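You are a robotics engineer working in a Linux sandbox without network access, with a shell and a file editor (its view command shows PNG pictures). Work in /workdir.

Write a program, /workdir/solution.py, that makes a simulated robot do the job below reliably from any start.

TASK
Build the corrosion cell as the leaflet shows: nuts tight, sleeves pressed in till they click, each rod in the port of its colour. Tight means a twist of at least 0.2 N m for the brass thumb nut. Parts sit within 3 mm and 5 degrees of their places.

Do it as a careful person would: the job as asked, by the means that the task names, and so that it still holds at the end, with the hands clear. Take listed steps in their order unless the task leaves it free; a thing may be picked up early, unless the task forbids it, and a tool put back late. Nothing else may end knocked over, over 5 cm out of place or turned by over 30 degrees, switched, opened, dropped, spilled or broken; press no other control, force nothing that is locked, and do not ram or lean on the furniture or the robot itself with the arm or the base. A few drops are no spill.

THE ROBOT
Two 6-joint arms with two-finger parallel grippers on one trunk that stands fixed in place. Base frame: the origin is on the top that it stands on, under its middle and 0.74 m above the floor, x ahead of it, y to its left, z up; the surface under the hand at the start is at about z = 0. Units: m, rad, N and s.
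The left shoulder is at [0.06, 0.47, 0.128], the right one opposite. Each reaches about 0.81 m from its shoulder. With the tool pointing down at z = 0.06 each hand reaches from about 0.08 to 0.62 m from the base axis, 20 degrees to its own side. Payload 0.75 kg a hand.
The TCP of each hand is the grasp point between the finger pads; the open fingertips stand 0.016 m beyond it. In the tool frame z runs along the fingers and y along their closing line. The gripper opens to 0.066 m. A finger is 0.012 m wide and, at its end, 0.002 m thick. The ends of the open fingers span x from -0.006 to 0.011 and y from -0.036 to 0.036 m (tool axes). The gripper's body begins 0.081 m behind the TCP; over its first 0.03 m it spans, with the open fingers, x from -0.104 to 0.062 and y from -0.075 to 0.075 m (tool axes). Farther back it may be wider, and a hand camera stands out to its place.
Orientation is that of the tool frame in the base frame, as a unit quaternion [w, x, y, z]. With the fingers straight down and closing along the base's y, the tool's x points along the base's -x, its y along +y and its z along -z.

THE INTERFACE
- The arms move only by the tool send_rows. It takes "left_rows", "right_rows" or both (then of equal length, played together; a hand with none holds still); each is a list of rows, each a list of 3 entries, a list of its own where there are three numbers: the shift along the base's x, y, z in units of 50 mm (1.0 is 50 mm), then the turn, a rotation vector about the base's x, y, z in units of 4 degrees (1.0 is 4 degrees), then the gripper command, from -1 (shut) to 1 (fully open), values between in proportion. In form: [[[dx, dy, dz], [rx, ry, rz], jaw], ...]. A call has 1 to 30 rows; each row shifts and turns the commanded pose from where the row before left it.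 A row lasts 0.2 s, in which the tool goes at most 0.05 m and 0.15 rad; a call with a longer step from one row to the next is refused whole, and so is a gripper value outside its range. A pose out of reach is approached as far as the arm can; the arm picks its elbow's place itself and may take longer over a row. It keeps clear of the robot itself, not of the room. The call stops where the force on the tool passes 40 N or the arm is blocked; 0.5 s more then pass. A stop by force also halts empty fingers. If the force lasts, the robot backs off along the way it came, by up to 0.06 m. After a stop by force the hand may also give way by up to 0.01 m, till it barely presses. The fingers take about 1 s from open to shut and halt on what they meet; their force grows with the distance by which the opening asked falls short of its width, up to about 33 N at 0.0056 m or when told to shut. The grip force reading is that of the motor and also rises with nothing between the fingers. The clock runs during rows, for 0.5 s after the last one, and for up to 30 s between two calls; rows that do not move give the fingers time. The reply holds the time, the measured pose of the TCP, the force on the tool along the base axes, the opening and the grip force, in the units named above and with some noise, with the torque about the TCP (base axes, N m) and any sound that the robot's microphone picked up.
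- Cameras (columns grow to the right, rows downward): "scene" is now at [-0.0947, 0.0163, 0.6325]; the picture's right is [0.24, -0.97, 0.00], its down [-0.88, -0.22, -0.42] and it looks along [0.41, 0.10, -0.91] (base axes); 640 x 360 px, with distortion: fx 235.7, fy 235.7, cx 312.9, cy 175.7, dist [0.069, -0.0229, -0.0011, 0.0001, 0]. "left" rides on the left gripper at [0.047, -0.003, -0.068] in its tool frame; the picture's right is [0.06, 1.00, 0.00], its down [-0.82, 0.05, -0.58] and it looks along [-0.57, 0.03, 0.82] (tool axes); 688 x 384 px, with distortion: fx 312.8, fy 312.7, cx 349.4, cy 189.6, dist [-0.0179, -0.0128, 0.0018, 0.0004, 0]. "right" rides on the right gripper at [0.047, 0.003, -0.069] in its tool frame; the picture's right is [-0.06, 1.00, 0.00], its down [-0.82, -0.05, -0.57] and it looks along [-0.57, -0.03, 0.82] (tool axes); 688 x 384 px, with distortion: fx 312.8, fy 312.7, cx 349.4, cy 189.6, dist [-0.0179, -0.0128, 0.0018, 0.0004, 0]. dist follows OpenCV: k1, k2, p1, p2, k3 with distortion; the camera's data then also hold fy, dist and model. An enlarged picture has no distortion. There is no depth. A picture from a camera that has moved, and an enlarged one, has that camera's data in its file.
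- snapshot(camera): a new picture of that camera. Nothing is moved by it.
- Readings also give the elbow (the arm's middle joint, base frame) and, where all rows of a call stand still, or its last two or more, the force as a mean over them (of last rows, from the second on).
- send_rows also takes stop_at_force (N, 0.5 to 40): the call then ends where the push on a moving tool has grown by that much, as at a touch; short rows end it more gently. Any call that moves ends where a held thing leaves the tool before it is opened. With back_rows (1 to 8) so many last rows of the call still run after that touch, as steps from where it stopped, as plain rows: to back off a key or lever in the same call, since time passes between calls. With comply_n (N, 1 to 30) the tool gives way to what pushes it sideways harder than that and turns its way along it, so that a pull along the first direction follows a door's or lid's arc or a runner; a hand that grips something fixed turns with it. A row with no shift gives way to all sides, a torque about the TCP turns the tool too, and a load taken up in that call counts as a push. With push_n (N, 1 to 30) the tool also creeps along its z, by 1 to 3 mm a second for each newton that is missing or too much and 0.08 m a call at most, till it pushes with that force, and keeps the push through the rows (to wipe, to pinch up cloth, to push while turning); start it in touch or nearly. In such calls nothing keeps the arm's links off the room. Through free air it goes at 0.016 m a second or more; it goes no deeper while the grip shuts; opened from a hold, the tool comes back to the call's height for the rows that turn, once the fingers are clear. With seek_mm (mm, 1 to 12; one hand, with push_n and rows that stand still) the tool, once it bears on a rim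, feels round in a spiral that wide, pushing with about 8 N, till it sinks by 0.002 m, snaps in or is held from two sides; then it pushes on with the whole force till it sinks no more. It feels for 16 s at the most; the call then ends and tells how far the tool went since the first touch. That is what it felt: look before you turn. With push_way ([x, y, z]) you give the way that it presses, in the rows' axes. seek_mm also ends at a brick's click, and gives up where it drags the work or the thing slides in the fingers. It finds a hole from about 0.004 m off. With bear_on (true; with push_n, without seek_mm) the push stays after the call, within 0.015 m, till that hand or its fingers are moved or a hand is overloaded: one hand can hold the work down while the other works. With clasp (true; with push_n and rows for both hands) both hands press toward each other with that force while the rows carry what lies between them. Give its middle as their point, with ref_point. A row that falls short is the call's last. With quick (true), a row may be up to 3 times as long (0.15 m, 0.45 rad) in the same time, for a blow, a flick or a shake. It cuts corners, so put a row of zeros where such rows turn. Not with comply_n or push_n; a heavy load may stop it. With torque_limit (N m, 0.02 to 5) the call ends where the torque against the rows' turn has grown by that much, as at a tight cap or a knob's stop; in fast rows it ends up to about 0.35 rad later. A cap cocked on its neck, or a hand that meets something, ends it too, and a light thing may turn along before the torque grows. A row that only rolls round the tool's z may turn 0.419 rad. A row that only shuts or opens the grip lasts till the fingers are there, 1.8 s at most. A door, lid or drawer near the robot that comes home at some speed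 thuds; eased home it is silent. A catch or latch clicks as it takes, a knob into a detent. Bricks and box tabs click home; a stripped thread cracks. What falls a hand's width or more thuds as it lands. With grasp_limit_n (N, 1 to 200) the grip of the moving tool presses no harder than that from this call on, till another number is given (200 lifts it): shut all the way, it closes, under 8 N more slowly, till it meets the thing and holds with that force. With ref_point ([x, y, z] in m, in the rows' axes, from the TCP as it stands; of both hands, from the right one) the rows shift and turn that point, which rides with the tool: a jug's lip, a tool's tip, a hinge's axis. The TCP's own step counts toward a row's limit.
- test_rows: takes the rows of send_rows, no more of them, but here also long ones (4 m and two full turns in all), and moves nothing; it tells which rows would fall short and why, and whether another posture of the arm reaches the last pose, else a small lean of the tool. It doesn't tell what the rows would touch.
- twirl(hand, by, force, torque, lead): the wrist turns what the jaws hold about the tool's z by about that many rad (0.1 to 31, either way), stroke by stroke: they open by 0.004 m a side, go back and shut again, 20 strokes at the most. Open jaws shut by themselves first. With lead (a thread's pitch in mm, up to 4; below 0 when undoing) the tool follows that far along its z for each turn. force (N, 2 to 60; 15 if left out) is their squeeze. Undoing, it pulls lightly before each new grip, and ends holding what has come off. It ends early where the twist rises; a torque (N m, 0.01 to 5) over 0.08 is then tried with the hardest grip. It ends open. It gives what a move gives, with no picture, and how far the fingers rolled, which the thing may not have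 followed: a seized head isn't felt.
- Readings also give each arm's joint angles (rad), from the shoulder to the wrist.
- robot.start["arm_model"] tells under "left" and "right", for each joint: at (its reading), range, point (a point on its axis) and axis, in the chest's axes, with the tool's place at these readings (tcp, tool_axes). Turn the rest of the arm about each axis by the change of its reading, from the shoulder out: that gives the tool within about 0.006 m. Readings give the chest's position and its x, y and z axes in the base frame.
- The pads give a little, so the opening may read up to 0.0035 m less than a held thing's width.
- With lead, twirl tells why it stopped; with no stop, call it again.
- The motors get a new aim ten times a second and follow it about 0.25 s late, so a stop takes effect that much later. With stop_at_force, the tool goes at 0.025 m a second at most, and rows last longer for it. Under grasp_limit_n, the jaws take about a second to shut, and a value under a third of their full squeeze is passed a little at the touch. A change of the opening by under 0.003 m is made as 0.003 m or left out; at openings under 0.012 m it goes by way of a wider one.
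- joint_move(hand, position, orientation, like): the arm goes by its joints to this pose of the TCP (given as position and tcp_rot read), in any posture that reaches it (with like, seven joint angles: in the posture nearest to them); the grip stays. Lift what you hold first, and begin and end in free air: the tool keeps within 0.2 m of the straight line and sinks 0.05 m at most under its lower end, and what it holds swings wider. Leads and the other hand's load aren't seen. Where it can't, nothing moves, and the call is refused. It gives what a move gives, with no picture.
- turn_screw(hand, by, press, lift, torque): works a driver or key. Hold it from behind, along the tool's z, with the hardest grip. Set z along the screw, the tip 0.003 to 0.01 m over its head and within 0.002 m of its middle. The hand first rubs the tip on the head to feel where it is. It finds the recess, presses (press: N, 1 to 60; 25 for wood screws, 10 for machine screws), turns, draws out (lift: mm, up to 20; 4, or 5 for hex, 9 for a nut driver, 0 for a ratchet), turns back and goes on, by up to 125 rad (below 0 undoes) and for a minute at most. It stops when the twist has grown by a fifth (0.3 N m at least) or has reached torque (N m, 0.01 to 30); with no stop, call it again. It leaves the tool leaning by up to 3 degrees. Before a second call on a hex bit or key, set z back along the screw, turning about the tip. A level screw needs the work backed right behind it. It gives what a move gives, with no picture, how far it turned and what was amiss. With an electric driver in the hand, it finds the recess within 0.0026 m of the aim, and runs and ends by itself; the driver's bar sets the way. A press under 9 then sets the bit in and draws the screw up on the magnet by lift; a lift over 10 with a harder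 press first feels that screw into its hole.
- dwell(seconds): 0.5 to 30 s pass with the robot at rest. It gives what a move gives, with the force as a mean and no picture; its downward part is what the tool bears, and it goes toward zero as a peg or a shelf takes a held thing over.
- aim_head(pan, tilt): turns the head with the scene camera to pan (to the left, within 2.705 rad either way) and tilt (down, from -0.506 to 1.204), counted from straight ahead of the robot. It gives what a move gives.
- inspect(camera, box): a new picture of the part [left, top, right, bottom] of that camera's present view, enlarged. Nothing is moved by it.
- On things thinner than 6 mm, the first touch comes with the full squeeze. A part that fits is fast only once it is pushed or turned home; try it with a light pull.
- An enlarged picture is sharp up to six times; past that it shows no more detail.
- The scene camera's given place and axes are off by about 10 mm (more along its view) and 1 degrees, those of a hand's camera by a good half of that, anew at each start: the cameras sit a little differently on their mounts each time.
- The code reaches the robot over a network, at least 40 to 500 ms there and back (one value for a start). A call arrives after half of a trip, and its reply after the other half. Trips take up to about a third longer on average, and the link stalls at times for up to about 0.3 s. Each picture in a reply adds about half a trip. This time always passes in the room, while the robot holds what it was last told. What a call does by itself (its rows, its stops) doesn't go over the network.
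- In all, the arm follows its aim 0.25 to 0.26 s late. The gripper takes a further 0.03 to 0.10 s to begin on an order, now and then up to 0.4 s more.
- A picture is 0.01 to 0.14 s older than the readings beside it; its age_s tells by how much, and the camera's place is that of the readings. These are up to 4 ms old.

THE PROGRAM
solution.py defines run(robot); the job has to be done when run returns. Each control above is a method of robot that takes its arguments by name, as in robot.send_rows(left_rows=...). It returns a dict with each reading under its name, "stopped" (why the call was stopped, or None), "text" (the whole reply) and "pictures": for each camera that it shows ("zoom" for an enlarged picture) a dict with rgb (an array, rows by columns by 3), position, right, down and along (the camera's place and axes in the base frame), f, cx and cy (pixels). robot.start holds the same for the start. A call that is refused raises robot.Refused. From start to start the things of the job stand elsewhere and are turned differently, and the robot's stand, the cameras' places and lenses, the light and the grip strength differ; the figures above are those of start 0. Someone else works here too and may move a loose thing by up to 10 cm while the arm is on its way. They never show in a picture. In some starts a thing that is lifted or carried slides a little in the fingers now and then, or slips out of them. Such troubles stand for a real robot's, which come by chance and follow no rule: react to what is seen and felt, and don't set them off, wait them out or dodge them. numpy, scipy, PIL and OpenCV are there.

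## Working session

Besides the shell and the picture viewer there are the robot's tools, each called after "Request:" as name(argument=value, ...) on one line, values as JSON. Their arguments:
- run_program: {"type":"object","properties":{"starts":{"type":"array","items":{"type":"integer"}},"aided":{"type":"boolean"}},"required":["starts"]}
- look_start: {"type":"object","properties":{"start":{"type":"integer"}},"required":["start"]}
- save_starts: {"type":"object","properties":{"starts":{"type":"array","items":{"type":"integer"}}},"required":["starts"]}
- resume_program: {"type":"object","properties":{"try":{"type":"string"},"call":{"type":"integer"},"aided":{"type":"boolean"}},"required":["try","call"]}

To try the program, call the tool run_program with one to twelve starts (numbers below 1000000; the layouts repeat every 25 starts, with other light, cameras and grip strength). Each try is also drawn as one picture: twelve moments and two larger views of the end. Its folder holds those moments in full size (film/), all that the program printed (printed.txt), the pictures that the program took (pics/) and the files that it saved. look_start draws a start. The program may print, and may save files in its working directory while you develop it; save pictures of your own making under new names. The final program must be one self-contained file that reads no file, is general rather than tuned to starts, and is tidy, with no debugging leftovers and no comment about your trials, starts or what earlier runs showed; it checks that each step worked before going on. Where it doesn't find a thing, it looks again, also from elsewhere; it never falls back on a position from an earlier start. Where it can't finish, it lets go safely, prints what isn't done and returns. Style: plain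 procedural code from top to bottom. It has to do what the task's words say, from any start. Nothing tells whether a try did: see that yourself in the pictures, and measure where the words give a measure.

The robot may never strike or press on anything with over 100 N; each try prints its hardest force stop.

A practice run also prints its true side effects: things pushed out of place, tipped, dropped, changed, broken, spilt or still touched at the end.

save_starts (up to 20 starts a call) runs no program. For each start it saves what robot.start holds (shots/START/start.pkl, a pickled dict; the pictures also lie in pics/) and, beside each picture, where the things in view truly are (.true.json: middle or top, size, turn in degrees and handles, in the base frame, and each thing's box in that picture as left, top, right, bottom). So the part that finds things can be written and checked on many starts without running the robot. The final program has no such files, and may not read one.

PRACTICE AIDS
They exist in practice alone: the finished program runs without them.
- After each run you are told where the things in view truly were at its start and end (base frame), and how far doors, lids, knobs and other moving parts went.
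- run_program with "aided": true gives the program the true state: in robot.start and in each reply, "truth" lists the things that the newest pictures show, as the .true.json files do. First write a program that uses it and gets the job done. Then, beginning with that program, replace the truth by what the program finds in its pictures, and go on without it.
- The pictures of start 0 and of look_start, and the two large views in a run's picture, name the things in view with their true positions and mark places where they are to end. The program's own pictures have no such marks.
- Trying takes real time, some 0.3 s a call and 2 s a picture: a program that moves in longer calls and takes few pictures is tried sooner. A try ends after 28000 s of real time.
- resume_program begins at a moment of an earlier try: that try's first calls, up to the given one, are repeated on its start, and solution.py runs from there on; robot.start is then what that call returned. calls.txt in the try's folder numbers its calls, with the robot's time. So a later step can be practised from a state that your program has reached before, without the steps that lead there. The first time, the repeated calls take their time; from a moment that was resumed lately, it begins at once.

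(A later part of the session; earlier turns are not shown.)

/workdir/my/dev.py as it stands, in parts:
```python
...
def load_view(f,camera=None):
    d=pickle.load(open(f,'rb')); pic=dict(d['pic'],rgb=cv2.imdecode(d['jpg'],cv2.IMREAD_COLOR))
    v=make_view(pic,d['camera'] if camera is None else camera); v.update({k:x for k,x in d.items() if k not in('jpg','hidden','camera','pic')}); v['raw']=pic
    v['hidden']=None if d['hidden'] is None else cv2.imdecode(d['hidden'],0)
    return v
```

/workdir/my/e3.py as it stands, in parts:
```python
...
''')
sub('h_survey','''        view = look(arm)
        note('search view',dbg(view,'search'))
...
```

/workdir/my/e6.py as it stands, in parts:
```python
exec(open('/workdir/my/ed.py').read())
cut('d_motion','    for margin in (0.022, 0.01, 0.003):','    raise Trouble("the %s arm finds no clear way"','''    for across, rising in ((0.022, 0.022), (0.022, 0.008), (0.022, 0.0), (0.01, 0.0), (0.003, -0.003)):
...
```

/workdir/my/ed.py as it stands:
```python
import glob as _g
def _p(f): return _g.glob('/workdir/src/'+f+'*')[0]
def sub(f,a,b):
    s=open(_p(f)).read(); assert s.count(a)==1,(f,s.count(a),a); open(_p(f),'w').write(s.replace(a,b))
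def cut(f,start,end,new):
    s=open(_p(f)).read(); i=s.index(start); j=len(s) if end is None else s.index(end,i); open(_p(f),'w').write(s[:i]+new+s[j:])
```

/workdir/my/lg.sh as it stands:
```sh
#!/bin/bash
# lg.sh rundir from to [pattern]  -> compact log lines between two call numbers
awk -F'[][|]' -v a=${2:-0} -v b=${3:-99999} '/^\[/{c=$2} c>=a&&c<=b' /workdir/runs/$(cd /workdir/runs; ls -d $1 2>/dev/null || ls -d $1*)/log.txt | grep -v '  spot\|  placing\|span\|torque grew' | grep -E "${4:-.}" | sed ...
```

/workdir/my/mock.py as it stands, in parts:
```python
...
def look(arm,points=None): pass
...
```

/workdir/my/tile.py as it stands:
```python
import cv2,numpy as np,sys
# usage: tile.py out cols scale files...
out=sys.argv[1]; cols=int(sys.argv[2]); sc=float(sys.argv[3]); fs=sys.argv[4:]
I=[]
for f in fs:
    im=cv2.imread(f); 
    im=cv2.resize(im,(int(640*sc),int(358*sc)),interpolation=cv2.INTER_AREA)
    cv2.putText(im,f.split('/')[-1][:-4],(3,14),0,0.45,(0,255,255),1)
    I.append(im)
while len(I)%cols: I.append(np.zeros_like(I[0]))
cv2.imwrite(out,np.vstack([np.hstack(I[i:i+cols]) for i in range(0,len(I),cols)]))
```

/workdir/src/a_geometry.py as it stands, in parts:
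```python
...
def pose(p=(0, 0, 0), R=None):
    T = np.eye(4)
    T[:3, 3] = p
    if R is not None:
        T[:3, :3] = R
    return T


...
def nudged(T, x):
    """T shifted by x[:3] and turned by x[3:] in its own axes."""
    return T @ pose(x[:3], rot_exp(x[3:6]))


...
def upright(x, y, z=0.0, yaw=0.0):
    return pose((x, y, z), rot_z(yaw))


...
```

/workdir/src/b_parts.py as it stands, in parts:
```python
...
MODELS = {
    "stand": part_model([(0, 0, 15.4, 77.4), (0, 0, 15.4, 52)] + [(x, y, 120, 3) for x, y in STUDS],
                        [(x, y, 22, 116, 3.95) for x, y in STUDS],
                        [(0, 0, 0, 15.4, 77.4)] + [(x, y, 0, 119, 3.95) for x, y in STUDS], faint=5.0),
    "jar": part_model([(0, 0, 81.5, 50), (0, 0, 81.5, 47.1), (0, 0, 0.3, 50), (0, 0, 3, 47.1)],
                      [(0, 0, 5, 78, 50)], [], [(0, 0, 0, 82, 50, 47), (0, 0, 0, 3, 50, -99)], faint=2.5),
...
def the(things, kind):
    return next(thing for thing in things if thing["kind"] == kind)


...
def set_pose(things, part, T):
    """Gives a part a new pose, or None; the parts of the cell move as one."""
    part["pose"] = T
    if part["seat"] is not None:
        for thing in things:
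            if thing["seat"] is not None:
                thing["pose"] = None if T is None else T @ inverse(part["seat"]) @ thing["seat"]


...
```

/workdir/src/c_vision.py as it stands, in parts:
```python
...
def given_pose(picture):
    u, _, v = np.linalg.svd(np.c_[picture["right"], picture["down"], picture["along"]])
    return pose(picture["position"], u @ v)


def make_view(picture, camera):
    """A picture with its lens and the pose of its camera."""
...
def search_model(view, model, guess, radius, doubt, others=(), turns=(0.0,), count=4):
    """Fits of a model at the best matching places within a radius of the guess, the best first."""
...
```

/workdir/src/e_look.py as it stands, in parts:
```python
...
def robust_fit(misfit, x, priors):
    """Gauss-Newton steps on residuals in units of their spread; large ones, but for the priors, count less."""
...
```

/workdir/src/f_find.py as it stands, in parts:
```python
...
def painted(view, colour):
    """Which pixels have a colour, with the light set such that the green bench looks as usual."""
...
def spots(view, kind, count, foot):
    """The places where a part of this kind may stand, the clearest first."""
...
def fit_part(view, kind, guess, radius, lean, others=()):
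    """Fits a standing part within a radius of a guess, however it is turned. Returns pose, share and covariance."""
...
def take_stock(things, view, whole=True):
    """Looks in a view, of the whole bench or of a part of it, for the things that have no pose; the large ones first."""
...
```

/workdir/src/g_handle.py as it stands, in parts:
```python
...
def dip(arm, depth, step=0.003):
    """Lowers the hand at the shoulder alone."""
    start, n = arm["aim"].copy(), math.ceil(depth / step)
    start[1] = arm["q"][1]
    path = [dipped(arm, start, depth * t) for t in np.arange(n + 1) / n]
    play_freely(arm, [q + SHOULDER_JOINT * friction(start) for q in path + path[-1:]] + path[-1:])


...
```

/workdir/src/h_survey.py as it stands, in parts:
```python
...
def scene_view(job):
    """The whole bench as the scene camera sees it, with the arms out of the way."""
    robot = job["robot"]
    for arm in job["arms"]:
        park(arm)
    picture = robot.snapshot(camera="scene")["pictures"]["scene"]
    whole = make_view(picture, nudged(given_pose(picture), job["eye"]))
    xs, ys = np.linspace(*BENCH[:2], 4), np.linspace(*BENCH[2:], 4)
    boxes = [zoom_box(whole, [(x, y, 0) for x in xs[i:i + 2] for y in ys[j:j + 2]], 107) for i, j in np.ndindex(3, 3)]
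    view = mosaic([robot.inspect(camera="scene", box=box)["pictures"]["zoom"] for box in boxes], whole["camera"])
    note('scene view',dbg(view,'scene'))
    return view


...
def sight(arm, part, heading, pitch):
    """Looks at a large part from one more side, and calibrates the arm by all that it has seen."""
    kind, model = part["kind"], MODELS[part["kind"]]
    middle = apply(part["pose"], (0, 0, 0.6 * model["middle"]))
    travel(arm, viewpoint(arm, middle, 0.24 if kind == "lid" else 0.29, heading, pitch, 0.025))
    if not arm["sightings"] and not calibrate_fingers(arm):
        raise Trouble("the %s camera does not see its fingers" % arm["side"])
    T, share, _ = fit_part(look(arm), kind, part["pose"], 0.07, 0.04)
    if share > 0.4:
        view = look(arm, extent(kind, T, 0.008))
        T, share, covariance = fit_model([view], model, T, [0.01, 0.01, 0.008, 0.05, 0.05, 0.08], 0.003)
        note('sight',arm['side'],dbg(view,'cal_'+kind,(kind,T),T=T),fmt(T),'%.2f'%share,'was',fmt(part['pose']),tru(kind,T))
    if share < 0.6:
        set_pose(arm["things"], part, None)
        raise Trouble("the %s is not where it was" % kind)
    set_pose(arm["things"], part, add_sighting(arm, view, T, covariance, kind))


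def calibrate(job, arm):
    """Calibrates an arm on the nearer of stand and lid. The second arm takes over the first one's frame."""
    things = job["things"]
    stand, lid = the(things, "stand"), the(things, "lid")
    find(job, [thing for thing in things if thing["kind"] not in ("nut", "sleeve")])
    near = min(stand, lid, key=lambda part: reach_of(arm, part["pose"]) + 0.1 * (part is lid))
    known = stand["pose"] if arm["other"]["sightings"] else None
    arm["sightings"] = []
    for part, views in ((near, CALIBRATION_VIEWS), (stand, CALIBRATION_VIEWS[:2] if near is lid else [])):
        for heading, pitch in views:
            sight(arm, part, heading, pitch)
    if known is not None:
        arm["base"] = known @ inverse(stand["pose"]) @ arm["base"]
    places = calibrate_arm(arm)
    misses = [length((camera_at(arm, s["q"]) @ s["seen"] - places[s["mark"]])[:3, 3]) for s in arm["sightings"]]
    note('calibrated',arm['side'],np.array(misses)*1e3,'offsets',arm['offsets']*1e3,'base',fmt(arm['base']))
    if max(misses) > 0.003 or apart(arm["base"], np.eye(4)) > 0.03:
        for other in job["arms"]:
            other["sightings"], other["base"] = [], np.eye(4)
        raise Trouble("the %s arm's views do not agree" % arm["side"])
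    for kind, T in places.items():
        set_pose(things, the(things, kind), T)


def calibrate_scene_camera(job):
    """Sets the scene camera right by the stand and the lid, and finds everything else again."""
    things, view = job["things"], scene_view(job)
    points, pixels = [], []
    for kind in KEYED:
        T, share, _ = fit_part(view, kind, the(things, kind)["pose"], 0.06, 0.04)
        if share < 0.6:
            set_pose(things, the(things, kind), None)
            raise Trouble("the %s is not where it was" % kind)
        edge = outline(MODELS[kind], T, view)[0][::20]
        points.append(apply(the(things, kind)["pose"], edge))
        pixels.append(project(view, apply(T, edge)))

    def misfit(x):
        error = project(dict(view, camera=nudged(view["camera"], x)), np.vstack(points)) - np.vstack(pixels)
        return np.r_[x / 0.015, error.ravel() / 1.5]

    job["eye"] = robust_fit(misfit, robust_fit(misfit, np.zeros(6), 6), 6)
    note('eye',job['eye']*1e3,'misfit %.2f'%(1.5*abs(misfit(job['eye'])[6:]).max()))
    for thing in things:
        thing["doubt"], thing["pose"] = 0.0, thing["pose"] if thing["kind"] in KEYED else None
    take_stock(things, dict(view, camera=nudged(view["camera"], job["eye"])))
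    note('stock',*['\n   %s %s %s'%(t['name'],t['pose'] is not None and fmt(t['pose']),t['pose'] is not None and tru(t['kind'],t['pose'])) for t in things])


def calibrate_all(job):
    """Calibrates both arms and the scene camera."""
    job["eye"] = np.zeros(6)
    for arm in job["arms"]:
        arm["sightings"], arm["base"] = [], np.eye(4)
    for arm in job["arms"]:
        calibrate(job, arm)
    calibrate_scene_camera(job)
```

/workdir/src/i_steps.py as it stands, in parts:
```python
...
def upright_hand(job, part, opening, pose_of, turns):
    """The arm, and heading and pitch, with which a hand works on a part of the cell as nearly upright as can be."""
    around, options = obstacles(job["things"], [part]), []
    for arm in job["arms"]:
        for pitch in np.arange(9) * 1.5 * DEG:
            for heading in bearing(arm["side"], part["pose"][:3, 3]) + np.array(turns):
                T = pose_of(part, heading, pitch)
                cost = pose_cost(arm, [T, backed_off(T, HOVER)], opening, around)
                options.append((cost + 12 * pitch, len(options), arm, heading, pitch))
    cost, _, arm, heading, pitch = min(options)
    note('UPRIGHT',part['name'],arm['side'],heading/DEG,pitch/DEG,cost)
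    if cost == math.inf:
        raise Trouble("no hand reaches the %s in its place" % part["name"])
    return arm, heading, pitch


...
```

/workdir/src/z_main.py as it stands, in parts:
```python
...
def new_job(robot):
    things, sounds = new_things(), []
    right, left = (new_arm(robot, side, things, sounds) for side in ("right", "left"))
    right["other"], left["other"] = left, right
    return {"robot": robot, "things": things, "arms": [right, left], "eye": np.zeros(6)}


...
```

View /workdir/my/a.png

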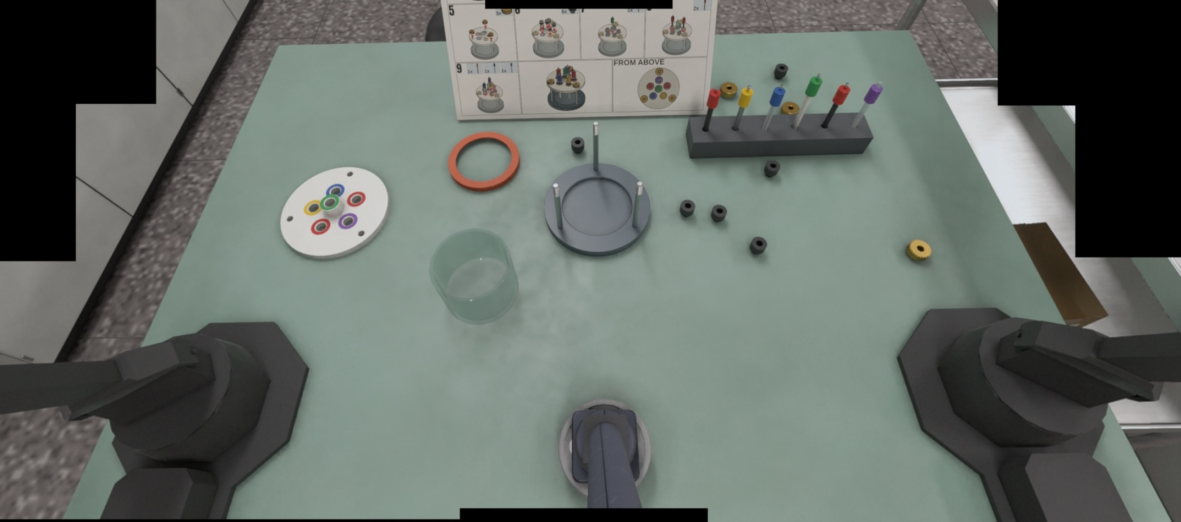

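```bash
cd /workdir; grep -h "] eye" runs/03[23]*/log.txt | cut -c1-100; cat > my/t31.py <<'EOF'
exec(open('/workdir/my/dev.py').read())
import time
note=lambda *a:None
for run in sys.argv[1:]:
    v=load_view('/workdir/runs/%s/dbg/001_scene.pkl'%run); painted(v,'white'); t0=time.time(); print(run)
    for d in (-0.06,-0.04,-0.02,0,0.02,0.04,0.06):
        w=dict(v,camera=v['camera']@pose((0,0,d))); out=[]
        for kind in ('lid','stand','gasket'):
            m=MODELS[kind]; plain=dict(m,rims=m['rims'][:2],flanks=[])
            f=[search_model(w,plain,upright(*p),0.02,[0.004,0.004,0.004,0.025,0.025,0])[0] for p in spots(w,kind,2,0.0)]
            T,s,_=max(f,key=lambda f:f[1]); out.append('%s %.2f (%.0f %.0f %.1f)'%(kind,s,*(T[:3,3]*1e3)))
        print('  ',d,*out)
    print(time.time()-t0)
EOF
python3 my/t31.py 033_start32 033_start36 033_start26
```

```text
[74|114|234] eye [ -4.05   4.91 -12.86 -13.25 -18.08 -18.28] misfit 0.75
[124|211|364] eye [  0.66  -0.65 -11.73  -6.81   8.64 -24.41] misfit 1.01
[75|141|254] eye [  1.3  -10.93  -7.37   7.32  24.25  12.37] misfit 0.47
[75|141|258] eye [ -3.29   3.14   6.43 -23.81  12.98  11.33] misfit 0.60
[74|120|243] eye [  1.67   1.51  11.49 -15.33   3.88 -22.34] misfit 0.57
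[75|118|237] eye [ -2.82  -8.43  23.64   4.05  10.51 -14.32] misfit 0.74
[75|120|231] eye [ -4.1  -21.72  10.99   9.61  10.23   1.27] misfit 0.56
[70|130|248] eye [-0.43 11.48  2.69 13.45 -0.6   1.36] misfit 2.46
[73|139|264] eye [  6.47  -2.66   2.14  -6.35   9.27 -15.48] misfit 0.73
[95|139|278] eye [  2.84 -20.3   10.35  10.02  -2.2   -3.28] misfit 0.39
[75|114|226] eye [ -4.25  17.93 -16.14  -3.06 -42.27 -29.81] misfit 0.72
[74|135|265] eye [  9.91 -10.71  12.99  -1.87 -13.38 -11.53] misfit 1.18
[75|134|225] eye [-9.48  4.46 17.13  7.78 18.94 -4.35] misfit 0.65
[75|122|213] eye [-7.13  1.4  -9.13 -8.27 -4.98  0.14] misfit 0.63
[75|130|232] eye [ 3.68 -7.24  3.36 -1.71  6.93  9.05] misfit 0.76
[74|138|260] eye [ 7.91 -4.53 -3.16 -1.26  2.29  9.04] misfit 0.51
[76|117|217] eye [  8.25  10.19 -10.92  -6.93   2.42   1.85] misfit 0.38
[76|126|242] eye [ -1.51  -3.69  -0.19 -13.07 -16.92  -1.3 ] misfit 0.32
[74|114|196] eye [ 0.67 11.14  2.5   4.85 18.89 12.34] misfit 0.36
[75|124|230] eye [-10.06   5.15   0.63   4.46  -3.16 -12.24] misfit 0.44
[74|134|234] eye [ -1.84  -6.03   3.74  -3.65  10.13 -19.19] misfit 0.33
[74|129|205] eye [ -2.28  -1.19   0.59  -4.69  -0.21 -18.46] misfit 0.52
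033_start32
   -0.06 lid 0.56 (315 383 0.5) stand 0.59 (313 -19 1.3) gasket 0.62 (407 166 2.9)
   -0.04 lid 0.99 (311 374 3.6) stand 0.88 (313 -19 7.2) gasket 0.99 (404 160 5.0)
   -0.02 lid 0.99 (318 370 -7.0) stand 0.93 (318 -18 -1.6) gasket 1.00 (408 158 -3.1)
   0 lid 0.68 (310 353 0.3) stand 0.65 (319 -19 -3.3) gasket 0.66 (405 152 -2.3)
   0.02 lid 0.54 (311 345 -1.3) stand 0.51 (315 -19 -2.3) gasket 0.46 (395 147 1.3)
   0.04 lid 0.38 (313 330 -0.6) stand 0.44 (312 -20 -1.1) gasket 0.42 (392 145 1.0)
   0.06 lid 0.33 (316 319 -0.7) stand 0.30 (309 -15 0.4) gasket 0.38 (391 143 0.1)
6.581207990646362
033_start36
   -0.06 lid 0.47 (343 378 1.2) stand 0.39 (233 -9 1.5) gasket 0.43 (336 195 2.4)
   -0.04 lid 0.56 (344 367 0.9) stand 0.58 (233 -11 4.2) gasket 0.63 (344 196 2.2)
   -0.02 lid 1.00 (343 354 3.9) stand 0.93 (235 -13 7.5) gasket 1.00 (343 189 4.1)
   0 lid 1.00 (350 351 -7.1) stand 0.93 (243 -12 -3.2) gasket 1.00 (348 186 -4.2)
   0.02 lid 0.66 (340 334 -0.2) stand 0.62 (245 -10 -3.5) gasket 0.65 (346 179 -2.3)
   0.04 lid 0.57 (340 328 -2.0) stand 0.45 (241 -11 -1.6) gasket 0.44 (342 172 -0.5)
   0.06 lid 0.42 (342 313 -0.7) stand 0.42 (243 -14 -2.3) gasket 0.39 (337 173 1.4)
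5.813901901245117
033_start26
   -0.06 lid 0.35 (224 396 0.4) stand 0.37 (163 -12 1.5) gasket 0.45 (246 192 -2.0)
   -0.04 lid 0.47 (239 393 2.2) stand 0.43 (167 -10 2.4) gasket 0.43 (245 185 1.1)
   -0.02 lid 0.88 (234 381 8.5) stand 0.68 (172 -10 5.1) gasket 0.89 (250 181 9.4)
   0 lid 0.99 (242 377 -1.8) stand 0.94 (179 -12 1.6) gasket 1.00 (257 179 0.6)
   0.02 lid 0.62 (243 369 -1.6) stand 0.84 (186 -11 -7.2) gasket 0.85 (262 176 -7.2)
   0.04 lid 0.53 (242 351 -0.1) stand 0.50 (186 -13 -0.8) gasket 0.58 (261 172 -2.4)
   0.06 lid 0.48 (243 345 -1.6) stand 0.35 (187 -7 -0.9) gasket 0.37 (257 164 0.8)
6.098754644393921
```

```bash
cd /workdir; cat > my/e7.py <<'EOF'
exec(open('/workdir/my/ed.py').read())
sub('h_survey','make_view(picture, nudged(given_pose(picture), job["eye"]))','make_view(picture, given_pose(picture) @ job["eye"])')
sub('h_survey','fit_part(look(arm), kind, part["pose"], 0.07, 0.04)','fit_part(look(arm), kind, part["pose"], 0.09, 0.04)')
sub('h_survey','np.eye(4)) > 0.03:','np.eye(4)) > 0.07:')
sub('h_survey','the(things, kind)["pose"], 0.06, 0.04)','the(things, kind)["pose"], 0.09, 0.04)')
cut('h_survey','''    job["eye"] = robust_fit''','''    for thing in things:
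        thing["doubt"]''','''    x = robust_fit(misfit, robust_fit(misfit, np.zeros(6), 6), 6)
    job["eye"] = nudged(job["eye"], x)
    note('eye',x*1e3,'misfit %.2f'%(1.5*abs(misfit(x)[6:]).max()))
''')
sub('h_survey','''camera=nudged(view["camera"], job["eye"])))''','''camera=nudged(view["camera"], x)))''')
sub('h_survey','''def calibrate_scene_camera(job):''','''def range_scene_camera(job):
    """Finds how far the scene camera is off along its view, by the size of the large round parts, and takes stock."""
    job["eye"] = np.eye(4)
    view = scene_view(job)

    def score(eye):
        moved, total = dict(view, camera=view["camera"] @ eye), 0.0
        for kind in ("stand", "gasket", "lid"):
            plain = dict(MODELS[kind], rims=MODELS[kind]["rims"][:2], flanks=[])
            fits = [search_model(moved, plain, upright(*place), 0.02, [0.004] * 3 + [0.025, 0.025, 0])[0]
                    for place in spots(moved, kind, 2, 0.0)]
            total += max([share - abs(T[2, 3]) / 0.05 for T, share, _ in fits], default=0.0)
        return total

    job["eye"] = max((pose((0, 0, 0.015 * k)) for k in sorted(range(-4, 5), key=abs)), key=score)
    note('range',job['eye'][2,3])
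    take_stock(job["things"], dict(view, camera=view["camera"] @ job["eye"]))


def calibrate_scene_camera(job):''')
sub('h_survey','''    job["eye"] = np.zeros(6)
    for arm in job["arms"]:
        arm["sightings"], arm["base"] = [], np.eye(4)
''','''    for arm in job["arms"]:
        arm["sightings"], arm["base"] = [], np.eye(4)
    range_scene_camera(job)
''')
sub('z_main','"eye": np.zeros(6)}','"eye": np.eye(4)}')
EOF
python3 my/e7.py; W=210 my/lg.sh 033_start8 215 300 | head -50
```

```text
215 measure nut #53 (224.9 -27.3 111.4 | 0 0 41.3) 0.75 T 222 -31 z 111..126 90.0
215 seated nut [-0.05 -0.1 -0.05]
215 STEP install_next ['nut'] 
215 PLAN nut right [0. 0.] 2.0111637265475286
217 measure nut #54 (366.2 -498.8 -0.2 | 0 0.0 0.0) 0.86 T 358 -504 z 0..15 -88.0
220 closed in (-0.2 0.5 -0.1 | 0 0.1 0.0)
221 measure nut #55 (366.3 -498.9 -0.1 | 0.1 0 0.0) 0.78 T 358 -504 z 0..15 -88.0
222 closed 0.026 32.9
224 load nut #56 0.83 [ 0.61 0.49 -0.33 0.04 1.48 -0. ] (365.2 -497.9 40.9 | 1.5 0 -0.1) T 358 -503 z 41..56 -88.0
226 load nut #57 0.80 [-0.02 0.02 0.02 -0.01 -0.04 -0. ] (332.1 -36.6 155.7 | -0.2 -0.1 61.4) T 330 -41 z 155..171 -27.0
227 measure lid #58 (280.3 6.3 94.0 | 0 -0.1 86.2) 0.95 T 278 2 z 94..122 -5.0
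230 load nut #59 0.83 [ 0.1 -0.01 -0.13 -0.08 0.19 -0. ] (332.6 -35.0 129.6 | -0.3 -0.4 61.2) T 330 -39 z 129..145 -27.0
230 line_up [ 1.3 -0.84] 9.7 [-2.07 2.72 -9.78 -2.19 9.48 -0.96]
232 line_up [ 0.73 -0.16] 2.7 [-2.49 5.2 -1.36 2.63 0.3 -1.4 ]
234 line_up [ 0.26 -0.57] 2.0 [-2.01 2.67 5.57 2.33 -4.16 -0.57]
236 line_up [0.46 0.82] 6.9 [-0.62 -1.74 -3.25 1.64 -0.91 0.96]
238 line_up [-0.58 -0.74] 6.4 [ 0.59 -5.47 4.46 -0.92 -0.34 1.98]
240 line_up [-0.07 -0.1 ] 4.1 [ 0.43 2.36 -1.03 -1. 1.62 -0.63]
241 dipped to 0.8 of -8.5 [0.63 2.31 0.81] [-0.3 0.2 6.3]
242 rubbed to -2.1 [ 1.69 4.01 -2.06] [2.5 3.2 4.3]
243 rubbed to -6.8 [ 1.39 2.87 -6.83] [-0.8 -0.1 7.2]
244 sink [1.34 2.79 3.74] [2.7 3. 1.7] 0.026
245 sink [1.36 2.84 7.24] [-0.6 -1.5 3.6] 0.026
246 sink [ 1.16 2.5 12.73] [-3.3 -4.8 2.5] 0.026
246 lowered to 9.2 [1.47 3. 9.24] drift [0.99 1.3 0. ]
250 measure lid #60 (280.3 6.5 94.1 | 0 0 86.3) 0.98 T 278 2 z 94..122 -5.0
251 measure nut #61 (333.0 -32.6 112.9 | 0 0.0 61.3) 0.25 T 329 -38 z 108..133 -20.0
253 measure lid #62 (280.6 6.6 94.2 | 0 0 86.3) 0.96 T 278 2 z 94..122 -5.0
254 measure nut #63 (333.6 -30.1 111.7 | 0 0 61.3) 0.30 T 329 -38 z 108..133 -20.0
256 measure lid #64 (280.4 6.5 94.0 | 0 0.0 86.4) 0.98 T 278 2 z 94..122 -5.0
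257 measure nut #65 (332.7 -31.9 112.8 | 0 0.0 61.4) 0.29 T 329 -38 z 108..133 -20.0
257 TROUBLE the nut does not sit in its place File "solution.py", line 1680, in check_seated
260 STEP install_next ['nut'] 
272 scene view #66
272 PLAN nut right [30. 0.] 2.651454162726535
274 measure nut #67 (424.9 -32.6 0 | 0 0.0 -0.0) 0.01 
274 TROUBLE the nut is not where it was File "solution.py", line 1250, in locate
276 STEP install_next ['nut'] 
287 scene view #68
287 PLAN nut right [310. 0.] 2.715651880105897
289 measure nut #69 (434.8 -31.0 0.1 | 0 0.0 0.0) 0.02 
289 TROUBLE the nut is not where it was File "solution.py", line 1250, in locate
291 STEP install_next ['nut'] 
```

```bash
cd /workdir; W=210 my/lg.sh 033_start10 225 316 | grep -v "line_up\|PLAN nut None" | head -50
```

```text
226 search view #53
226 PLAN nut right [50. 0.] 2.0126767710396702
229 measure nut #54 (128.6 -279.4 0 | 0 0.0 -0.0) 0.00 
229 TROUBLE the nut is not where it was File "solution.py", line 1250, in locate
231 STEP install_next ['nut'] 
242 scene view #55
242 searching ['nut'] [ 0.45 -0.2 0. ]
244 search view #56
244 searching ['nut'] [ 0.42 -0.38 0. ]
246 search view #57
246 searching ['nut'] [ 0.28 -0.03 0. ]
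248 search view #58
248 searching ['nut'] [ 0.22 -0.15 0. ]
250 search view #59
250 searching ['nut'] [ 0.18 -0.45 0. ]
252 search view #60
252 PLAN nut right [20. 0.] 2.010147335575227
254 measure nut #61 (463.2 -290.8 0.6 | 0 0 0.0) 0.82 T 461 -288 z 0..15 -121.0
258 closed in (-0.5 -0.1 -0.8 | -0.2 0.1 0.0)
259 measure nut #62 (463.1 -291.3 0.7 | 0.1 0 0.0) 0.82 T 461 -288 z 0..15 -121.0
260 closed 0.0258 33.5
262 load nut #63 0.83 [ 0.13 0.45 0.55 0.22 -1.03 0. ] (463.6 -289.8 39.3 | -1.0 -0.2 0.1) T 461 -287 z 39..54 -121.0
264 load nut #64 0.83 [-0.14 0. 2.66 -0. -0.06 -0. ] (153.6 -92.8 150.2 | 0.1 0.3 57.2) T 151 -92 z 151..167 -64.0
265 measure lid #65 (168.5 -30.7 93.8 | 0 0 -102.7) 1.00 T 165 -30 z 94..122 168.0
268 load nut #66 0.78 [ 0.03 0. -0.07 -0. -0.02 0. ] (154.1 -91.6 131.1 | -0.4 -1.9 57.1) T 151 -91 z 132..147 -64.0
271 dipped to -9.4 of -8.5 [ 0.64 -0.65 -9.37] [-1.3 -2.4 -6.6]
271 lowered to 6.6 [ 0.64 -0.65 6.63] drift [ 0.32 -0.32 0. ]
275 measure lid #67 (168.4 -30.5 94.0 | 0 0 -102.7) 0.99 T 165 -30 z 94..122 168.0
276 measure nut #68 (154.0 -93.9 111.3 | 0 0 57.3) 0.81 T 152 -93 z 111..126 -64.0
276 seated nut [-0.2 0.07 -0.11]
276 STEP install_next ['nut'] 
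276 PLAN nut right [20. 0.] 2.0101211331660243
278 measure nut #69 (536.7 -271.0 1.1 | 0 0 0.0) 0.83 T 535 -268 z 0..15 122.0
282 closed in (-0.1 0 0 | 0.1 -0.1 -0.2)
283 measure nut #70 (536.7 -271.3 0.8 | 0 0.0 0.0) 0.80 T 535 -268 z 0..15 122.0
284 closed 0.026 33.0
286 load nut #71 0.85 [ 0.32 0.29 -1.5 0.55 1.41 0. ] (536.1 -270.2 42.6 | 1.2 0.9 -0.1) T 535 -267 z 41..56 121.0
288 load nut #72 0.79 [ 0.01 0.04 -0.06 -0.45 0.27 0. ] (228.1 -4.1 151.5 | 0.6 0.6 77.3) T 225 -2 z 150..166 -162.0
289 measure lid #73 (168.2 -30.5 94.4 | 0.1 0.1 -102.5) 0.93 T 165 -30 z 94..122 168.0
292 load nut #74 0.77 [ 0. 0.01 -0. -0.14 0. -0. ] (228.1 -5.3 133.2 | -0.3 -1.4 77.5) T 225 -3 z 132..148 -162.0
297 dipped to -8.0 of -8.5 [ 1.01 -1.34 -8.01] [ 0.4 -0.1 -2.2]
297 lowered to 8.0 [ 1.01 -1.34 7.99] drift [ 0.83 -0.99 0. ]
301 measure lid #75 (168.4 -30.8 94.4 | 0.1 0.2 -102.7) 0.91 T 165 -30 z 94..122 168.0
302 measure nut #76 (228.7 -5.8 111.6 | 0 0.0 77.3) 0.65 T 225 -4 z 111..126 -162.0
302 seated nut [ 0.16 0.26 -0.31]
302 STEP install_next ['nut'] 
302 TROUBLE no hand can bring the nut to its place File "solution.py", line 1748, in install_next
304 STEP install_next ['nut'] 
304 TROUBLE no hand can bring the nut to its place File "solution.py", line 1748, in install_next
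306 STEP install_next ['nut'] 
```

```bash
cd /workdir; W=210 my/lg.sh 033_start10 150 226 | grep -v "line_up\|PLAN nut None" | tail -22; grep "spot nut" runs/033_start10/log.txt | cut -c1-120 | tail -32 | awk '$NF>0.3'; cd runs/033_start8/dbg; python3 /workdir/my/tile.py /workdir/my/a.png 2 0.8 059*.jpg 061*.jpg 063*.jpg 065*.jpg
```

```text
205 search view #43
205 searching ['nut'] [ 0.42 -0.38 0. ]
207 search view #44
207 searching ['nut'] [ 0.28 -0.03 0. ]
209 search view #45
209 searching ['nut'] [ 0.22 -0.15 0. ]
211 search view #46
211 searching ['nut'] [ 0.18 -0.45 0. ]
213 search view #47
213 searching ['nut'] [ 0.36 -0.45 0. ]
215 search view #48
215 searching ['nut'] [ 0.54 -0.45 0. ]
217 search view #49
217 searching ['nut'] [ 0.18 -0.18 0. ]
219 search view #50
219 searching ['nut'] [ 0.36 -0.18 0. ]
221 search view #51
221 searching ['nut'] [ 0.54 -0.18 0. ]
223 search view #52
223 searching ['nut'] [0.18 0.15 0. ]
226 search view #53
226 PLAN nut right [50. 0.] 2.0126767710396702
[244|472|698]   spot nut [632.  -4.] (627.0 0.7 -1.2 | tilt -0.0 0.0 yaw -0.0) 0.47
[246|476|703]   spot nut [ 472. -298.] (472.5 -292.1 0.7 | tilt 0.0 -0.0 yaw -0.0) 0.40
[250|486|717]   spot nut [212. 178.] (209.0 179.8 -3.5 | tilt -0.0 -0.0 yaw -0.0) 0.47
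[250|486|717]   spot nut [242. 156.] (239.8 153.6 -0.3 | tilt 0.0 -0.0 yaw 0.0) 0.33
[250|486|717]   spot nut [168. 188.] (167.1 187.6 -2.4 | tilt -0.0 -0.0 yaw 0.0) 0.43
[250|486|717]   spot nut [196. 184.] (200.2 176.9 0.2 | tilt -0.0 0.0 yaw 0.0) 0.47
[252|491|722]   spot nut [630. -82.] (624.2 -86.0 4.2 | tilt 0.1 -0.0 yaw 0.0) 0.50
[252|491|722]   spot nut [630. -44.] (623.2 -47.8 1.0 | tilt 0.0 -0.0 yaw -0.0) 0.43
[252|491|722]   spot nut [628. -60.] (632.7 -54.5 0.4 | tilt 0.0 -0.1 yaw -0.0) 0.43
[252|491|723]   spot nut [608. -78.] (600.6 -81.2 -3.4 | tilt -0.0 0.0 yaw -0.0) 0.62
```

View /workdir/my/a.png

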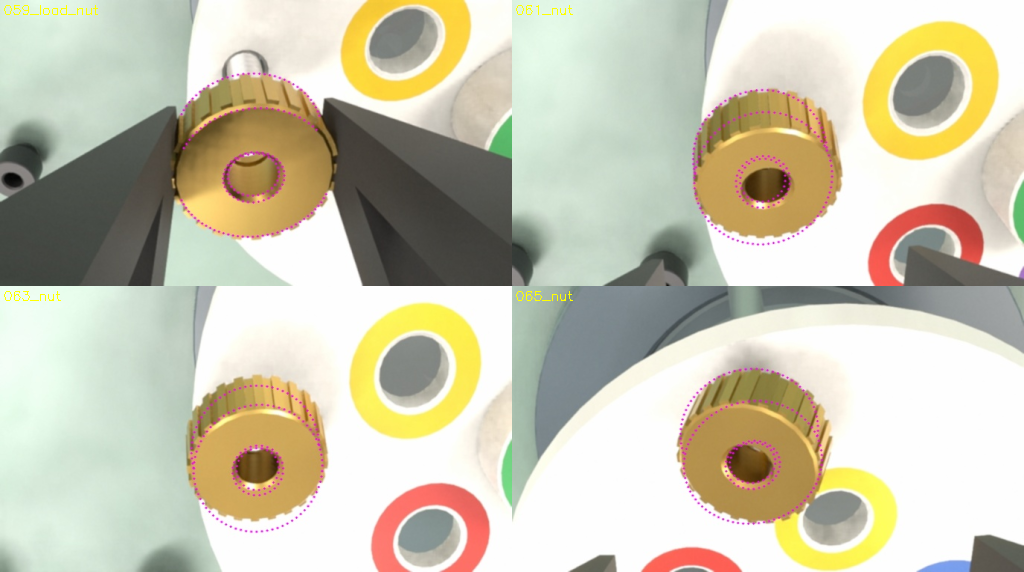

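```bash
cd /workdir; cat > my/t32.py <<'EOF'
import re,glob,sys,collections
# per-insertion entry summary: t32.py run [kind]
cnt=collections.defaultdict(lambda:[0,0,0,0])
for f in sorted(glob.glob('/workdir/runs/%s_start*/log.txt'%sys.argv[1])):
    out=[];kind=None
    for l in open(f):
        m=re.search(r'PLAN (.*?) (left|right) \[\s*(\S+)\s+(\S+?)\s*\]',l)
        if m: kind=m[1].split()[-1]; side=m[2][0]; pitch=m[4]
        if 'TROUBLE' in l: kind=None
        if kind is None: continue
        m=re.search(r'dipped to (\S+) of (\S+) \[(.*?)\]',l)
        if m:
            e=[float(x) for x in m[3].split()]; ok=float(m[1])<0.6*float(m[2]); cnt[kind][0]+=1; cnt[kind][1]+=ok; depth=float(m[2])
            if not ok and kind in sys.argv[2:]: out.append('\n   %s %s %s%s dip(%.1f,%.1f,%.1f)'%(l.split('|')[0][1:],kind,side,pitch,*e))
        m=re.search(r'rubbed to (\S+) \[(.*?)\]',l)
        if m:
            e=[float(x) for x in m[2].split()]; cnt[kind][2]+=1; cnt[kind][3]+=float(m[1])<0.6*depth
            if kind in sys.argv[2:]: out.append('rub(%.1f,%.1f,%.1f)'%tuple(e))
    if out: print(f.split('start')[1].split('/')[0],*out)
print({k:'dips %d ok %d rubs %d ok %d'%tuple(v) for k,v in cnt.items()})
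EOF
python3 my/t32.py 033 nut sleeve rod lid jar gasket
```

```text
10 
   95 jar l0. dip(-1.1,1.4,-0.7) rub(-2.2,1.7,-0.6) rub(-1.5,1.4,-0.8)
12 
   589 sleeve r0. dip(1.3,0.1,-2.5) rub(0.9,-0.4,-7.7) 
   653 sleeve r5. dip(0.7,0.6,-1.9) rub(0.2,-0.1,-7.5) 
   690 sleeve r-10. dip(0.5,0.6,-2.8) rub(0.5,0.7,-7.5) 
   721 sleeve r0. dip(-0.2,-0.3,-2.8) rub(-0.4,-0.5,-7.9) 
   781 sleeve r0. dip(0.9,1.4,-0.6) rub(0.5,0.2,-7.6)
14 
   134 gasket r0. dip(-1.3,0.4,-4.7) rub(-1.3,0.4,-8.3)
15 
   114 jar r0. dip(0.2,-0.8,-2.5) rub(-0.5,-1.5,-4.2) 
   226 nut r0. dip(0.2,-0.7,-0.6) rub(-0.9,-0.7,-8.5)
17 
   135 gasket l0. dip(0.1,-0.3,-0.4) rub(0.1,-0.8,-0.4) rub(-0.4,-2.2,-0.4) 
   147 gasket l0. dip(-0.3,-0.3,-2.0) rub(-0.5,-0.0,-8.7) 
   180 lid l0. dip(-1.3,-0.3,5.6) rub(-3.4,-1.5,1.1) rub(-5.5,-0.4,-2.6) 
   196 lid l0. dip(-2.9,-0.5,-3.5) rub(-3.8,1.7,-8.2) 
   578 sleeve r0. dip(0.0,-0.2,-2.5) rub(0.1,-0.1,-8.3) 
   617 sleeve r0. dip(-0.5,-0.0,-0.2) rub(0.6,-0.0,-6.5)
26 
   126 gasket l0. dip(0.1,0.6,-1.5) rub(-0.2,-0.2,-8.8) 
   607 sleeve r0. dip(1.1,-0.7,-0.8) rub(-0.5,-0.4,-2.9) rub(-0.6,-1.0,-8.1)
38 
   93 jar l0. dip(-0.6,1.9,-3.6) rub(-0.7,1.9,-5.4) 
   175 nut r10. dip(-0.5,0.2,-1.8) rub(-0.9,-0.4,-8.2)
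44 
   193 nut r-10. dip(-1.0,-0.3,-4.7) rub(-0.6,-0.3,-8.5) 
   243 nut r0. dip(-0.0,0.2,-0.2) rub(-0.1,-0.8,-8.1)
6 
   97 jar l0. dip(-0.1,0.7,-3.7) rub(0.9,1.7,-6.0) 
   149 lid l0. dip(-0.1,-0.3,-4.0) rub(-0.6,-0.1,-15.0) 
   503 sleeve r-10. dip(1.3,0.7,-0.9) rub(0.7,1.0,-1.7) rub(0.2,0.2,-8.6) 
   530 sleeve r0. dip(0.5,0.9,-1.0) rub(0.3,-0.2,-6.8) 
   566 sleeve r0. dip(2.1,0.4,0.4) rub(2.2,0.6,-0.9) rub(0.6,0.8,-7.7) 
   599 sleeve l0. dip(0.8,-0.8,-2.1) rub(0.1,-0.4,-6.8) 
   653 sleeve l0. dip(1.9,-1.6,0.2) rub(0.9,0.7,-7.0) 
   702 sleeve r10. dip(0.4,0.7,-0.4) rub(0.2,1.8,-6.8) 
   745 rod r15. dip(2.4,4.5,0.8) rub(2.7,5.5,0.8) rub(2.6,5.2,1.1) 
   765 rod r15. dip(1.0,-0.0,-5.0) rub(1.7,1.4,-17.4)
8 
   209 nut r0. dip(-0.7,0.6,-3.2) rub(0.1,-0.1,-7.8) 
   241 nut r0. dip(0.6,2.3,0.8) rub(1.7,4.0,-2.1) rub(1.4,2.9,-6.8)
{'jar': 'dips 11 ok 7 rubs 5 ok 3', 'gasket': 'dips 11 ok 7 rubs 5 ok 3', 'lid': 'dips 13 ok 10 rubs 4 ok 2', 'nut': 'dips 29 ok 23 rubs 7 ok 6', 'sleeve': 'dips 51 ok 37 rubs 17 ok 14', 'rod': 'dips 50 ok 48 rubs 3 ok 1'}
```

```bash
cd /workdir; W=200 my/lg.sh 033_start17 150 245 | grep -v "line_up" | head -48
```

```text
153 measure stand #30 (170.6 -2.4 0.1 | 0.1 0 163.0) 0.73 T 173 -2 z 0..120 74.0
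154 measure gasket #31 (171.7 -4.0 83.3 | 0 0.0 -87.0) 0.97 T 174 -4 z 83..94 -173.0
154 seated gasket [ 0.29 -0.17 0.17]
154 STEP install_next ['lid'] 
154 PLAN lid left [310. 0.] 0.809031838381067
156 measure stand #32 (171.0 -2.7 0.1 | 0.1 0.1 163.0) 0.74 T 173 -2 z 0..120 74.0
158 measure lid #33 (264.3 370.0 -0.6 | 0.2 0 157.8) 0.99 T 262 371 z 0..28 69.0
160 closed in (0.7 -0.2 -0.1 | 0 0 0.2)
161 measure lid #34 (264.0 369.8 -0.4 | 0.3 0 157.8) 0.87 T 262 371 z 0..28 69.0
162 closed 0.0284 33.0
164 load lid #35 0.89 [ 0.25 -0.23 0.56 0.38 0.22 0.09] (261.2 371.8 38.5 | 0.6 0 158.1) T 259 373 z 38..67 69.0
166 load lid #36 0.89 [ 0.03 0.01 -0.03 0. -0.04 -0.01] (174.5 -5.0 147.0 | -0.3 0.7 162.7) T 177 -4 z 146..176 73.0
169 load lid #37 0.89 [ 0.01 0. -0.02 0. -0.01 0. ] (171.4 -3.5 127.8 | -0.3 0.9 163.1) T 174 -3 z 126..157 74.0
180 dipped to 5.6 of -10.0 [-1.28 -0.33 5.56] [-2.7 12.4 12.3]
181 rubbed to 1.1 [-3.4 -1.48 1.1 ] [-0.3 -4.8 5.2]
182 rubbed to -2.6 [-5.47 -0.41 -2.61] [-1.5 -1.4 7.4]
185 load lid #38 0.92 [ -0.17 0.01 4.95 -2.15 -10.62 2.33] (168.0 -1.9 114.3 | -8.6 5.1 160.5) T 168 0 z 98..157 71.0
196 dipped to -3.5 of -10.0 [-2.86 -0.45 -3.52] [-4. 13.2 -2.3]
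197 rubbed to -8.2 [-3.76 1.73 -8.17] [ 2.8 -7.3 4.6]
198 sink [-3.6 1.28 19.73] [-3. 9.8 14.5] 0.0292
199 sink [-3.6 1.28 23.73] [-4.3 12.2 16.3] 0.0292
200 sink [-3.31 1.19 28.15] [-2.6 10.4 24.5] 0.0292
201 load lid #39 0.91 [ 1.16 -0.44 -0.02 -4.94 -7.25 0.33] (171.5 -3.3 111.7 | -9.0 3.3 162.7) T 172 -2 z 98..153 73.0
201 lowered to 17.6 [ 0.52 -0.57 17.57] drift [0. 0. 0.]
201 TROUBLE the lid sticks above its seat File "solution.py", line 1474, in lower
203 load lid #40 0.95 [ 0.01 -0.14 0.14 -0.15 -0.2 -0.08] (171.6 -4.2 160.8 | -9.2 3.2 162.7) T 172 -3 z 147..202 73.0
207 load lid #41 0.96 [-0.01 -0.01 0.02 0.01 0.06 0.02] (267.7 367.7 13.3 | -2.1 1.0 157.8) T 265 369 z 10..46 69.0
208 dipped to -4.6 of -5.0 [-2.51 1.63 -4.62] [-1.6 1.2 -3.8]
208 lowered to 0.4 [-2.51 1.63 0.38] drift [0. 0. 0.]
211 STEP install_next ['lid'] 
211 PLAN lid left [280. 0.] 0.8251388010110862
213 measure stand #42 (172.5 -2.8 0.1 | 0 0.1 163.0) 0.71 T 175 -2 z 0..120 74.0
215 measure lid #43 (261.5 370.8 -0.3 | 0.2 0.1 157.8) 1.00 T 259 372 z 0..28 69.0
219 closed in (-0.2 0.2 -0.2 | 0 0.1 0.3)
220 measure lid #44 (261.4 370.7 -0.4 | 0.4 0.1 157.7) 0.90 T 259 372 z 0..28 69.0
221 closed 0.0283 32.8
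223 load lid #45 0.91 [-0. 0.32 -0. 0.42 0.09 0.08] (260.5 371.9 38.3 | 0.7 -0.2 157.6) T 258 373 z 38..67 68.0
225 load lid #46 0.91 [ 0.03 -0. -0. -0.02 -0.04 0.01] (176.8 -3.3 147.9 | 0.1 0.3 162.9) T 179 -3 z 147..176 74.0
228 load lid #47 0.90 [-0. 0.01 0. 0.01 0.01 0.01] (172.9 -2.8 127.7 | -0.2 0.8 162.9) T 175 -2 z 126..157 74.0
229 dipped to -11.4 of -10.0 [ -0.29 0.65 -11.36] [-0.2 0.5 -3.4]
230 sink [-1.32 0.29 1.93] [ 2.5 -9.4 4.8] 0.0283
230 lowered to -0.1 [-1.35 0.16 -0.08] drift [0. 0. 0.]
235 measure lid #48 (172.9 -2.5 93.9 | 0 0.2 162.9) 0.97 T 175 -2 z 94..122 73.0
235 seated lid [ 0.38 0.27 -0.19]
235 STEP install_next ['nut'] 
235 PLAN nut right [140. 0.] 2.057516359408161
239 measure nut #49 (297.0 -182.0 0 | 0 0 -0.0) 0.82 T 300 -180 z 0..15 155.0
243 closed in (-1.2 0 0 | 0 0 -0.3)
```

```bash
cd /workdir; for s in 6 12 15; do echo == $s; grep -B9 "TROUBLE.*passed its limit" runs/033_start$s/log.txt | sed -E 's/ +/ /g' | cut -c1-190; done
```

```text
== 6
[601|1293|2121] lowered to 1.6 [ 0.12 -0.49 1.59] drift [ 0.04 -0.22 0. ]
[602|1295|2128] sink [ 0.58 -0.42 7.68] [ 2.3 -3.1 3.5] 0.0198
[603|1296|2135] sink [ 0.76 -0.14 13.11] [-3.2 6.8 5.4] 0.0198
[604|1298|2142] sink [ 0.43 -0.17 17.4 ] [ 0.4 -2.9 12.9] 0.0195
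[605|1300|2150] sink [ 0.21 -0.4 21.58] [-6.3 11. 12. ] 0.0195
[606|1302|2158] sink [ 1. -1.13 26.24] [-5. 9.8 16. ] 0.0195
[607|1303|2166] sink [ 1.26 -1.56 30.68] [-4.8 6.7 22.6] 0.0198
[608|1305|2176] sink [ 0.81 -1.98 35. ] [-6.3 10.5 23.3] 0.0198
[609|1306|2185] > send_rows F [-5.4, 9.6, -3.3] w 0.0198 | stops so far: 1, the hardest at 47 N / stopped in row 3 (left hand): the force on the tool passed its limit at 47 N (the readings a
[609|1306|2185] TROUBLE the left arm was stopped on its way: stopped in row 3 (left hand): the force on the tool passed its limit at 47 N (the readings are from after the stop); the commande
== 12
[653|1240|1924] dipped to -1.9 of -8.0 [ 0.69 0.63 -1.93] [-1.1 -1. 2.3]
[654|1245|1944] rubbed to -7.5 [ 0.22 -0.15 -7.55] [-1.4 -3.2 -0.8]
[654|1245|1944] lowered to 1.5 [ 0.22 -0.15 1.45] drift [0.09 0.47 0. ]
[655|1246|1951] sink [0.07 0.73 7.47] [-1.2 -2.5 4.1] 0.0198
[656|1248|1957] sink [-0.04 0.56 11.71] [-5.7 -8.1 8.1] 0.0198
[657|1249|1963] sink [-0.91 1.35 17.15] [-4.1 -5.9 16.1] 0.0198
[658|1251|1970] sink [ 0.84 1.45 22.12] [-5.2 -6.5 21.4] 0.0198
[659|1252|1978] sink [ 0.75 1.84 26. ] [ -9.8 -16.3 20.4] 0.0198
[660|1254|1986] > send_rows F [0.7, -0.1, -1.6] w 0.0198 | heard: snap / stops so far: 1, the hardest at 50 N / stopped in row 3 (right hand): the force on the tool passed its limit at 50 N 
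[660|1254|1986] TROUBLE the right arm was stopped on its way: stopped in row 3 (right hand): the force on the tool passed its limit at 50 N (the readings are from after the stop); the comman
== 15
[536|1144|1826] dipped to -6.9 of -8.0 [-0.76 0.34 -6.9 ] [-2.7 -4.2 -4.9]
[536|1144|1826] lowered to 2.1 [-0.76 0.34 2.1 ] drift [-0.78 -1.13 0. ]
[537|1146|1832] sink [-0.94 -0.66 7.11] [-3.9 -5.1 2.5] 0.0194
[538|1147|1839] sink [-1.08 -0.92 11.68] [ 1.4 0.3 11.7] 0.0194
[539|1149|1847] sink [-0.93 -0.64 17.04] [ -6.4 -12.4 8.2] 0.0194
[540|1151|1854] sink [-0.49 -0.49 21.32] [-0.7 -1.6 19.9] 0.0197
[541|1152|1862] sink [-0.68 -0.2 24.24] [ -6.8 -10.2 18.4] 0.0197
[542|1154|1872] sink [-0.95 -0.08 28.83] [ -9.3 -16. 21.8] 0.0197
[543|1155|1880] > send_rows F [-3.7, -6.3, -3.3] w 0.0197 | stops so far: 1, the hardest at 50 N / stopped in row 3 (right hand): the force on the tool passed its limit at 50 N (the readings
[543|1155|1880] TROUBLE the right arm was stopped on its way: stopped in row 3 (right hand): the force on the tool passed its limit at 50 N (the readings are from after the stop); the comman
```

```bash
cd /workdir; cat > my/t33.py <<'EOF'
import re,glob,sys
for f in sorted(glob.glob('/workdir/runs/%s_start*/log.txt'%sys.argv[1])):
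    out=[];L=open(f).read().split('\n'); mode=''
    for i,l in enumerate(L):
        if 'STEP' in l: mode='H' if 'press_home' in l else ''
        if 'heard' in l or 'passed its limit' in l and 'TROUBLE' not in l:
            w=re.search(r'heard: (\w+)',l); nxt=L[i+1] if 'sink' in L[i+1] else L[i-1]; m=re.search(r'sink \[.*?(\S+?)\s*\] \[(.*?)\]',nxt)
            F=[float(x) for x in m[2].split()] if m else None
            out.append('%s%s%s(%s)'%(mode,w[1] if w else '','STOP' if 'passed' in l else '','%.0fmm z%.0f r%.0f'%(float(m[1]),F[2],(F[0]**2+F[1]**2)**.5) if m else ''))
    print(f.split('start')[1].split('/')[0],*out)
EOF
python3 my/t33.py '03[23]'
```

```text
0 snap(19mm z22 r7) snap(15mm z18 r6) snap(14mm z21 r5) snap(10mm z10 r8) snap(11mm z5 r9) snap(15mm z12 r9)
11 snap(16mm z13 r9) snap(21mm z17 r7) snap(12mm z5 r9) snap(20mm z13 r16) Hsnap(21mm z16 r4) Hsnap(17mm z12 r8) pop(4mm z-1 r2)
13
16 snap(31mm z21 r15) snap(25mm z22 r8) snap(20mm z20 r4) snap(16mm z13 r6) snap(21mm z11 r19) snap(26mm z16 r16)
18 snap(12mm z7 r6) snap(27mm z24 r6) snap(20mm z15 r7) snap(11mm z12 r2) snap(16mm z9 r6) Hsnap(12mm z10 r3) pop() snap()
19 snap(25mm z16 r18) pop(25mm z16 r18) snap(12mm z6 r7)
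2 snap(21mm z19 r3) snap(19mm z15 r15) snap(20mm z21 r6) Hsnap(22mm z15 r10) Hsnap(18mm z8 r7) Hsnap(27mm z24 r5)
3 snap(17mm z10 r11) snap(15mm z9 r9) snap(21mm z16 r7) snap(25mm z19 r13) snap(20mm z13 r12) snap(25mm z22 r4)
4 snap(16mm z15 r6) snap(12mm z15 r1) snap(17mm z15 r6) snap(10mm z13 r3) snap(17mm z18 r2) Hsnap(22mm z26 r7)
5 snap(20mm z18 r10) snap(22mm z14 r15) snap(12mm z10 r4) snap(25mm z17 r14) snap(20mm z18 r5) Hsnap(25mm z25 r7)
7 snap(17mm z11 r14) snap(33mm z25 r5) snap(25mm z20 r3) snap(16mm z11 r17) snap(21mm z12 r17) Hsnap(11mm z10 r2)
9 snap(17mm z13 r8) snap(24mm z21 r9) snap(21mm z16 r5) snap(25mm z17 r15) snap(12mm z7 r10) snap(16mm z10 r3) pop(16mm z10 r3)
10 thud()
12 snap(21mm z12 r10) snap(11mm z4 r11) snapSTOP(26mm z20 r19) pop() snap(20mm z20 r2) snap(16mm z11 r8) snap(27mm z15 r16) snap(21mm z18 r11)
14 snap(26mm z14 r22) snap(25mm z17 r13) snap(25mm z21 r3) snap(16mm z6 r16) snap(16mm z14 r5) snap(21mm z18 r2)
15 snap(25mm z18 r12) STOP(29mm z22 r19) snap(20mm z16 r6) snap(19mm z20 r6) snap(20mm z20 r5) snap(11mm z4 r5) snap(21mm z13 r16)
17 snap(11mm z7 r10) snap(19mm z18 r9) snap(17mm z15 r4) snap(23mm z20 r1) snap(11mm z10 r7) snap(20mm z14 r13)
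26 snap(11mm z6 r3) snap(11mm z12 r4) snap(16mm z18 r5) snap(7mm z2 r8) snap(30mm z17 r14) snap(16mm z12 r8)
32
36
38 snap(16mm z7 r13) snap(11mm z12 r5) snap(16mm z14 r0) snap(25mm z22 r4) snap(29mm z24 r2) pop(29mm z24 r2) Hsnap(17mm z7 r14) Hsnap(36mm z26 r17)
44 snap(29mm z20 r14) snap(11mm z5 r10) snap(16mm z11 r14) snap(12mm z14 r2) snap(21mm z18 r2) snap(17mm z15 r4)
6 snap(17mm z6 r18) snap() snap(12mm z5 r13) snap(16mm z17 r2) STOP(35mm z23 r12) snap(24mm z20 r5) Hsnap(16mm z13 r1)
8
```

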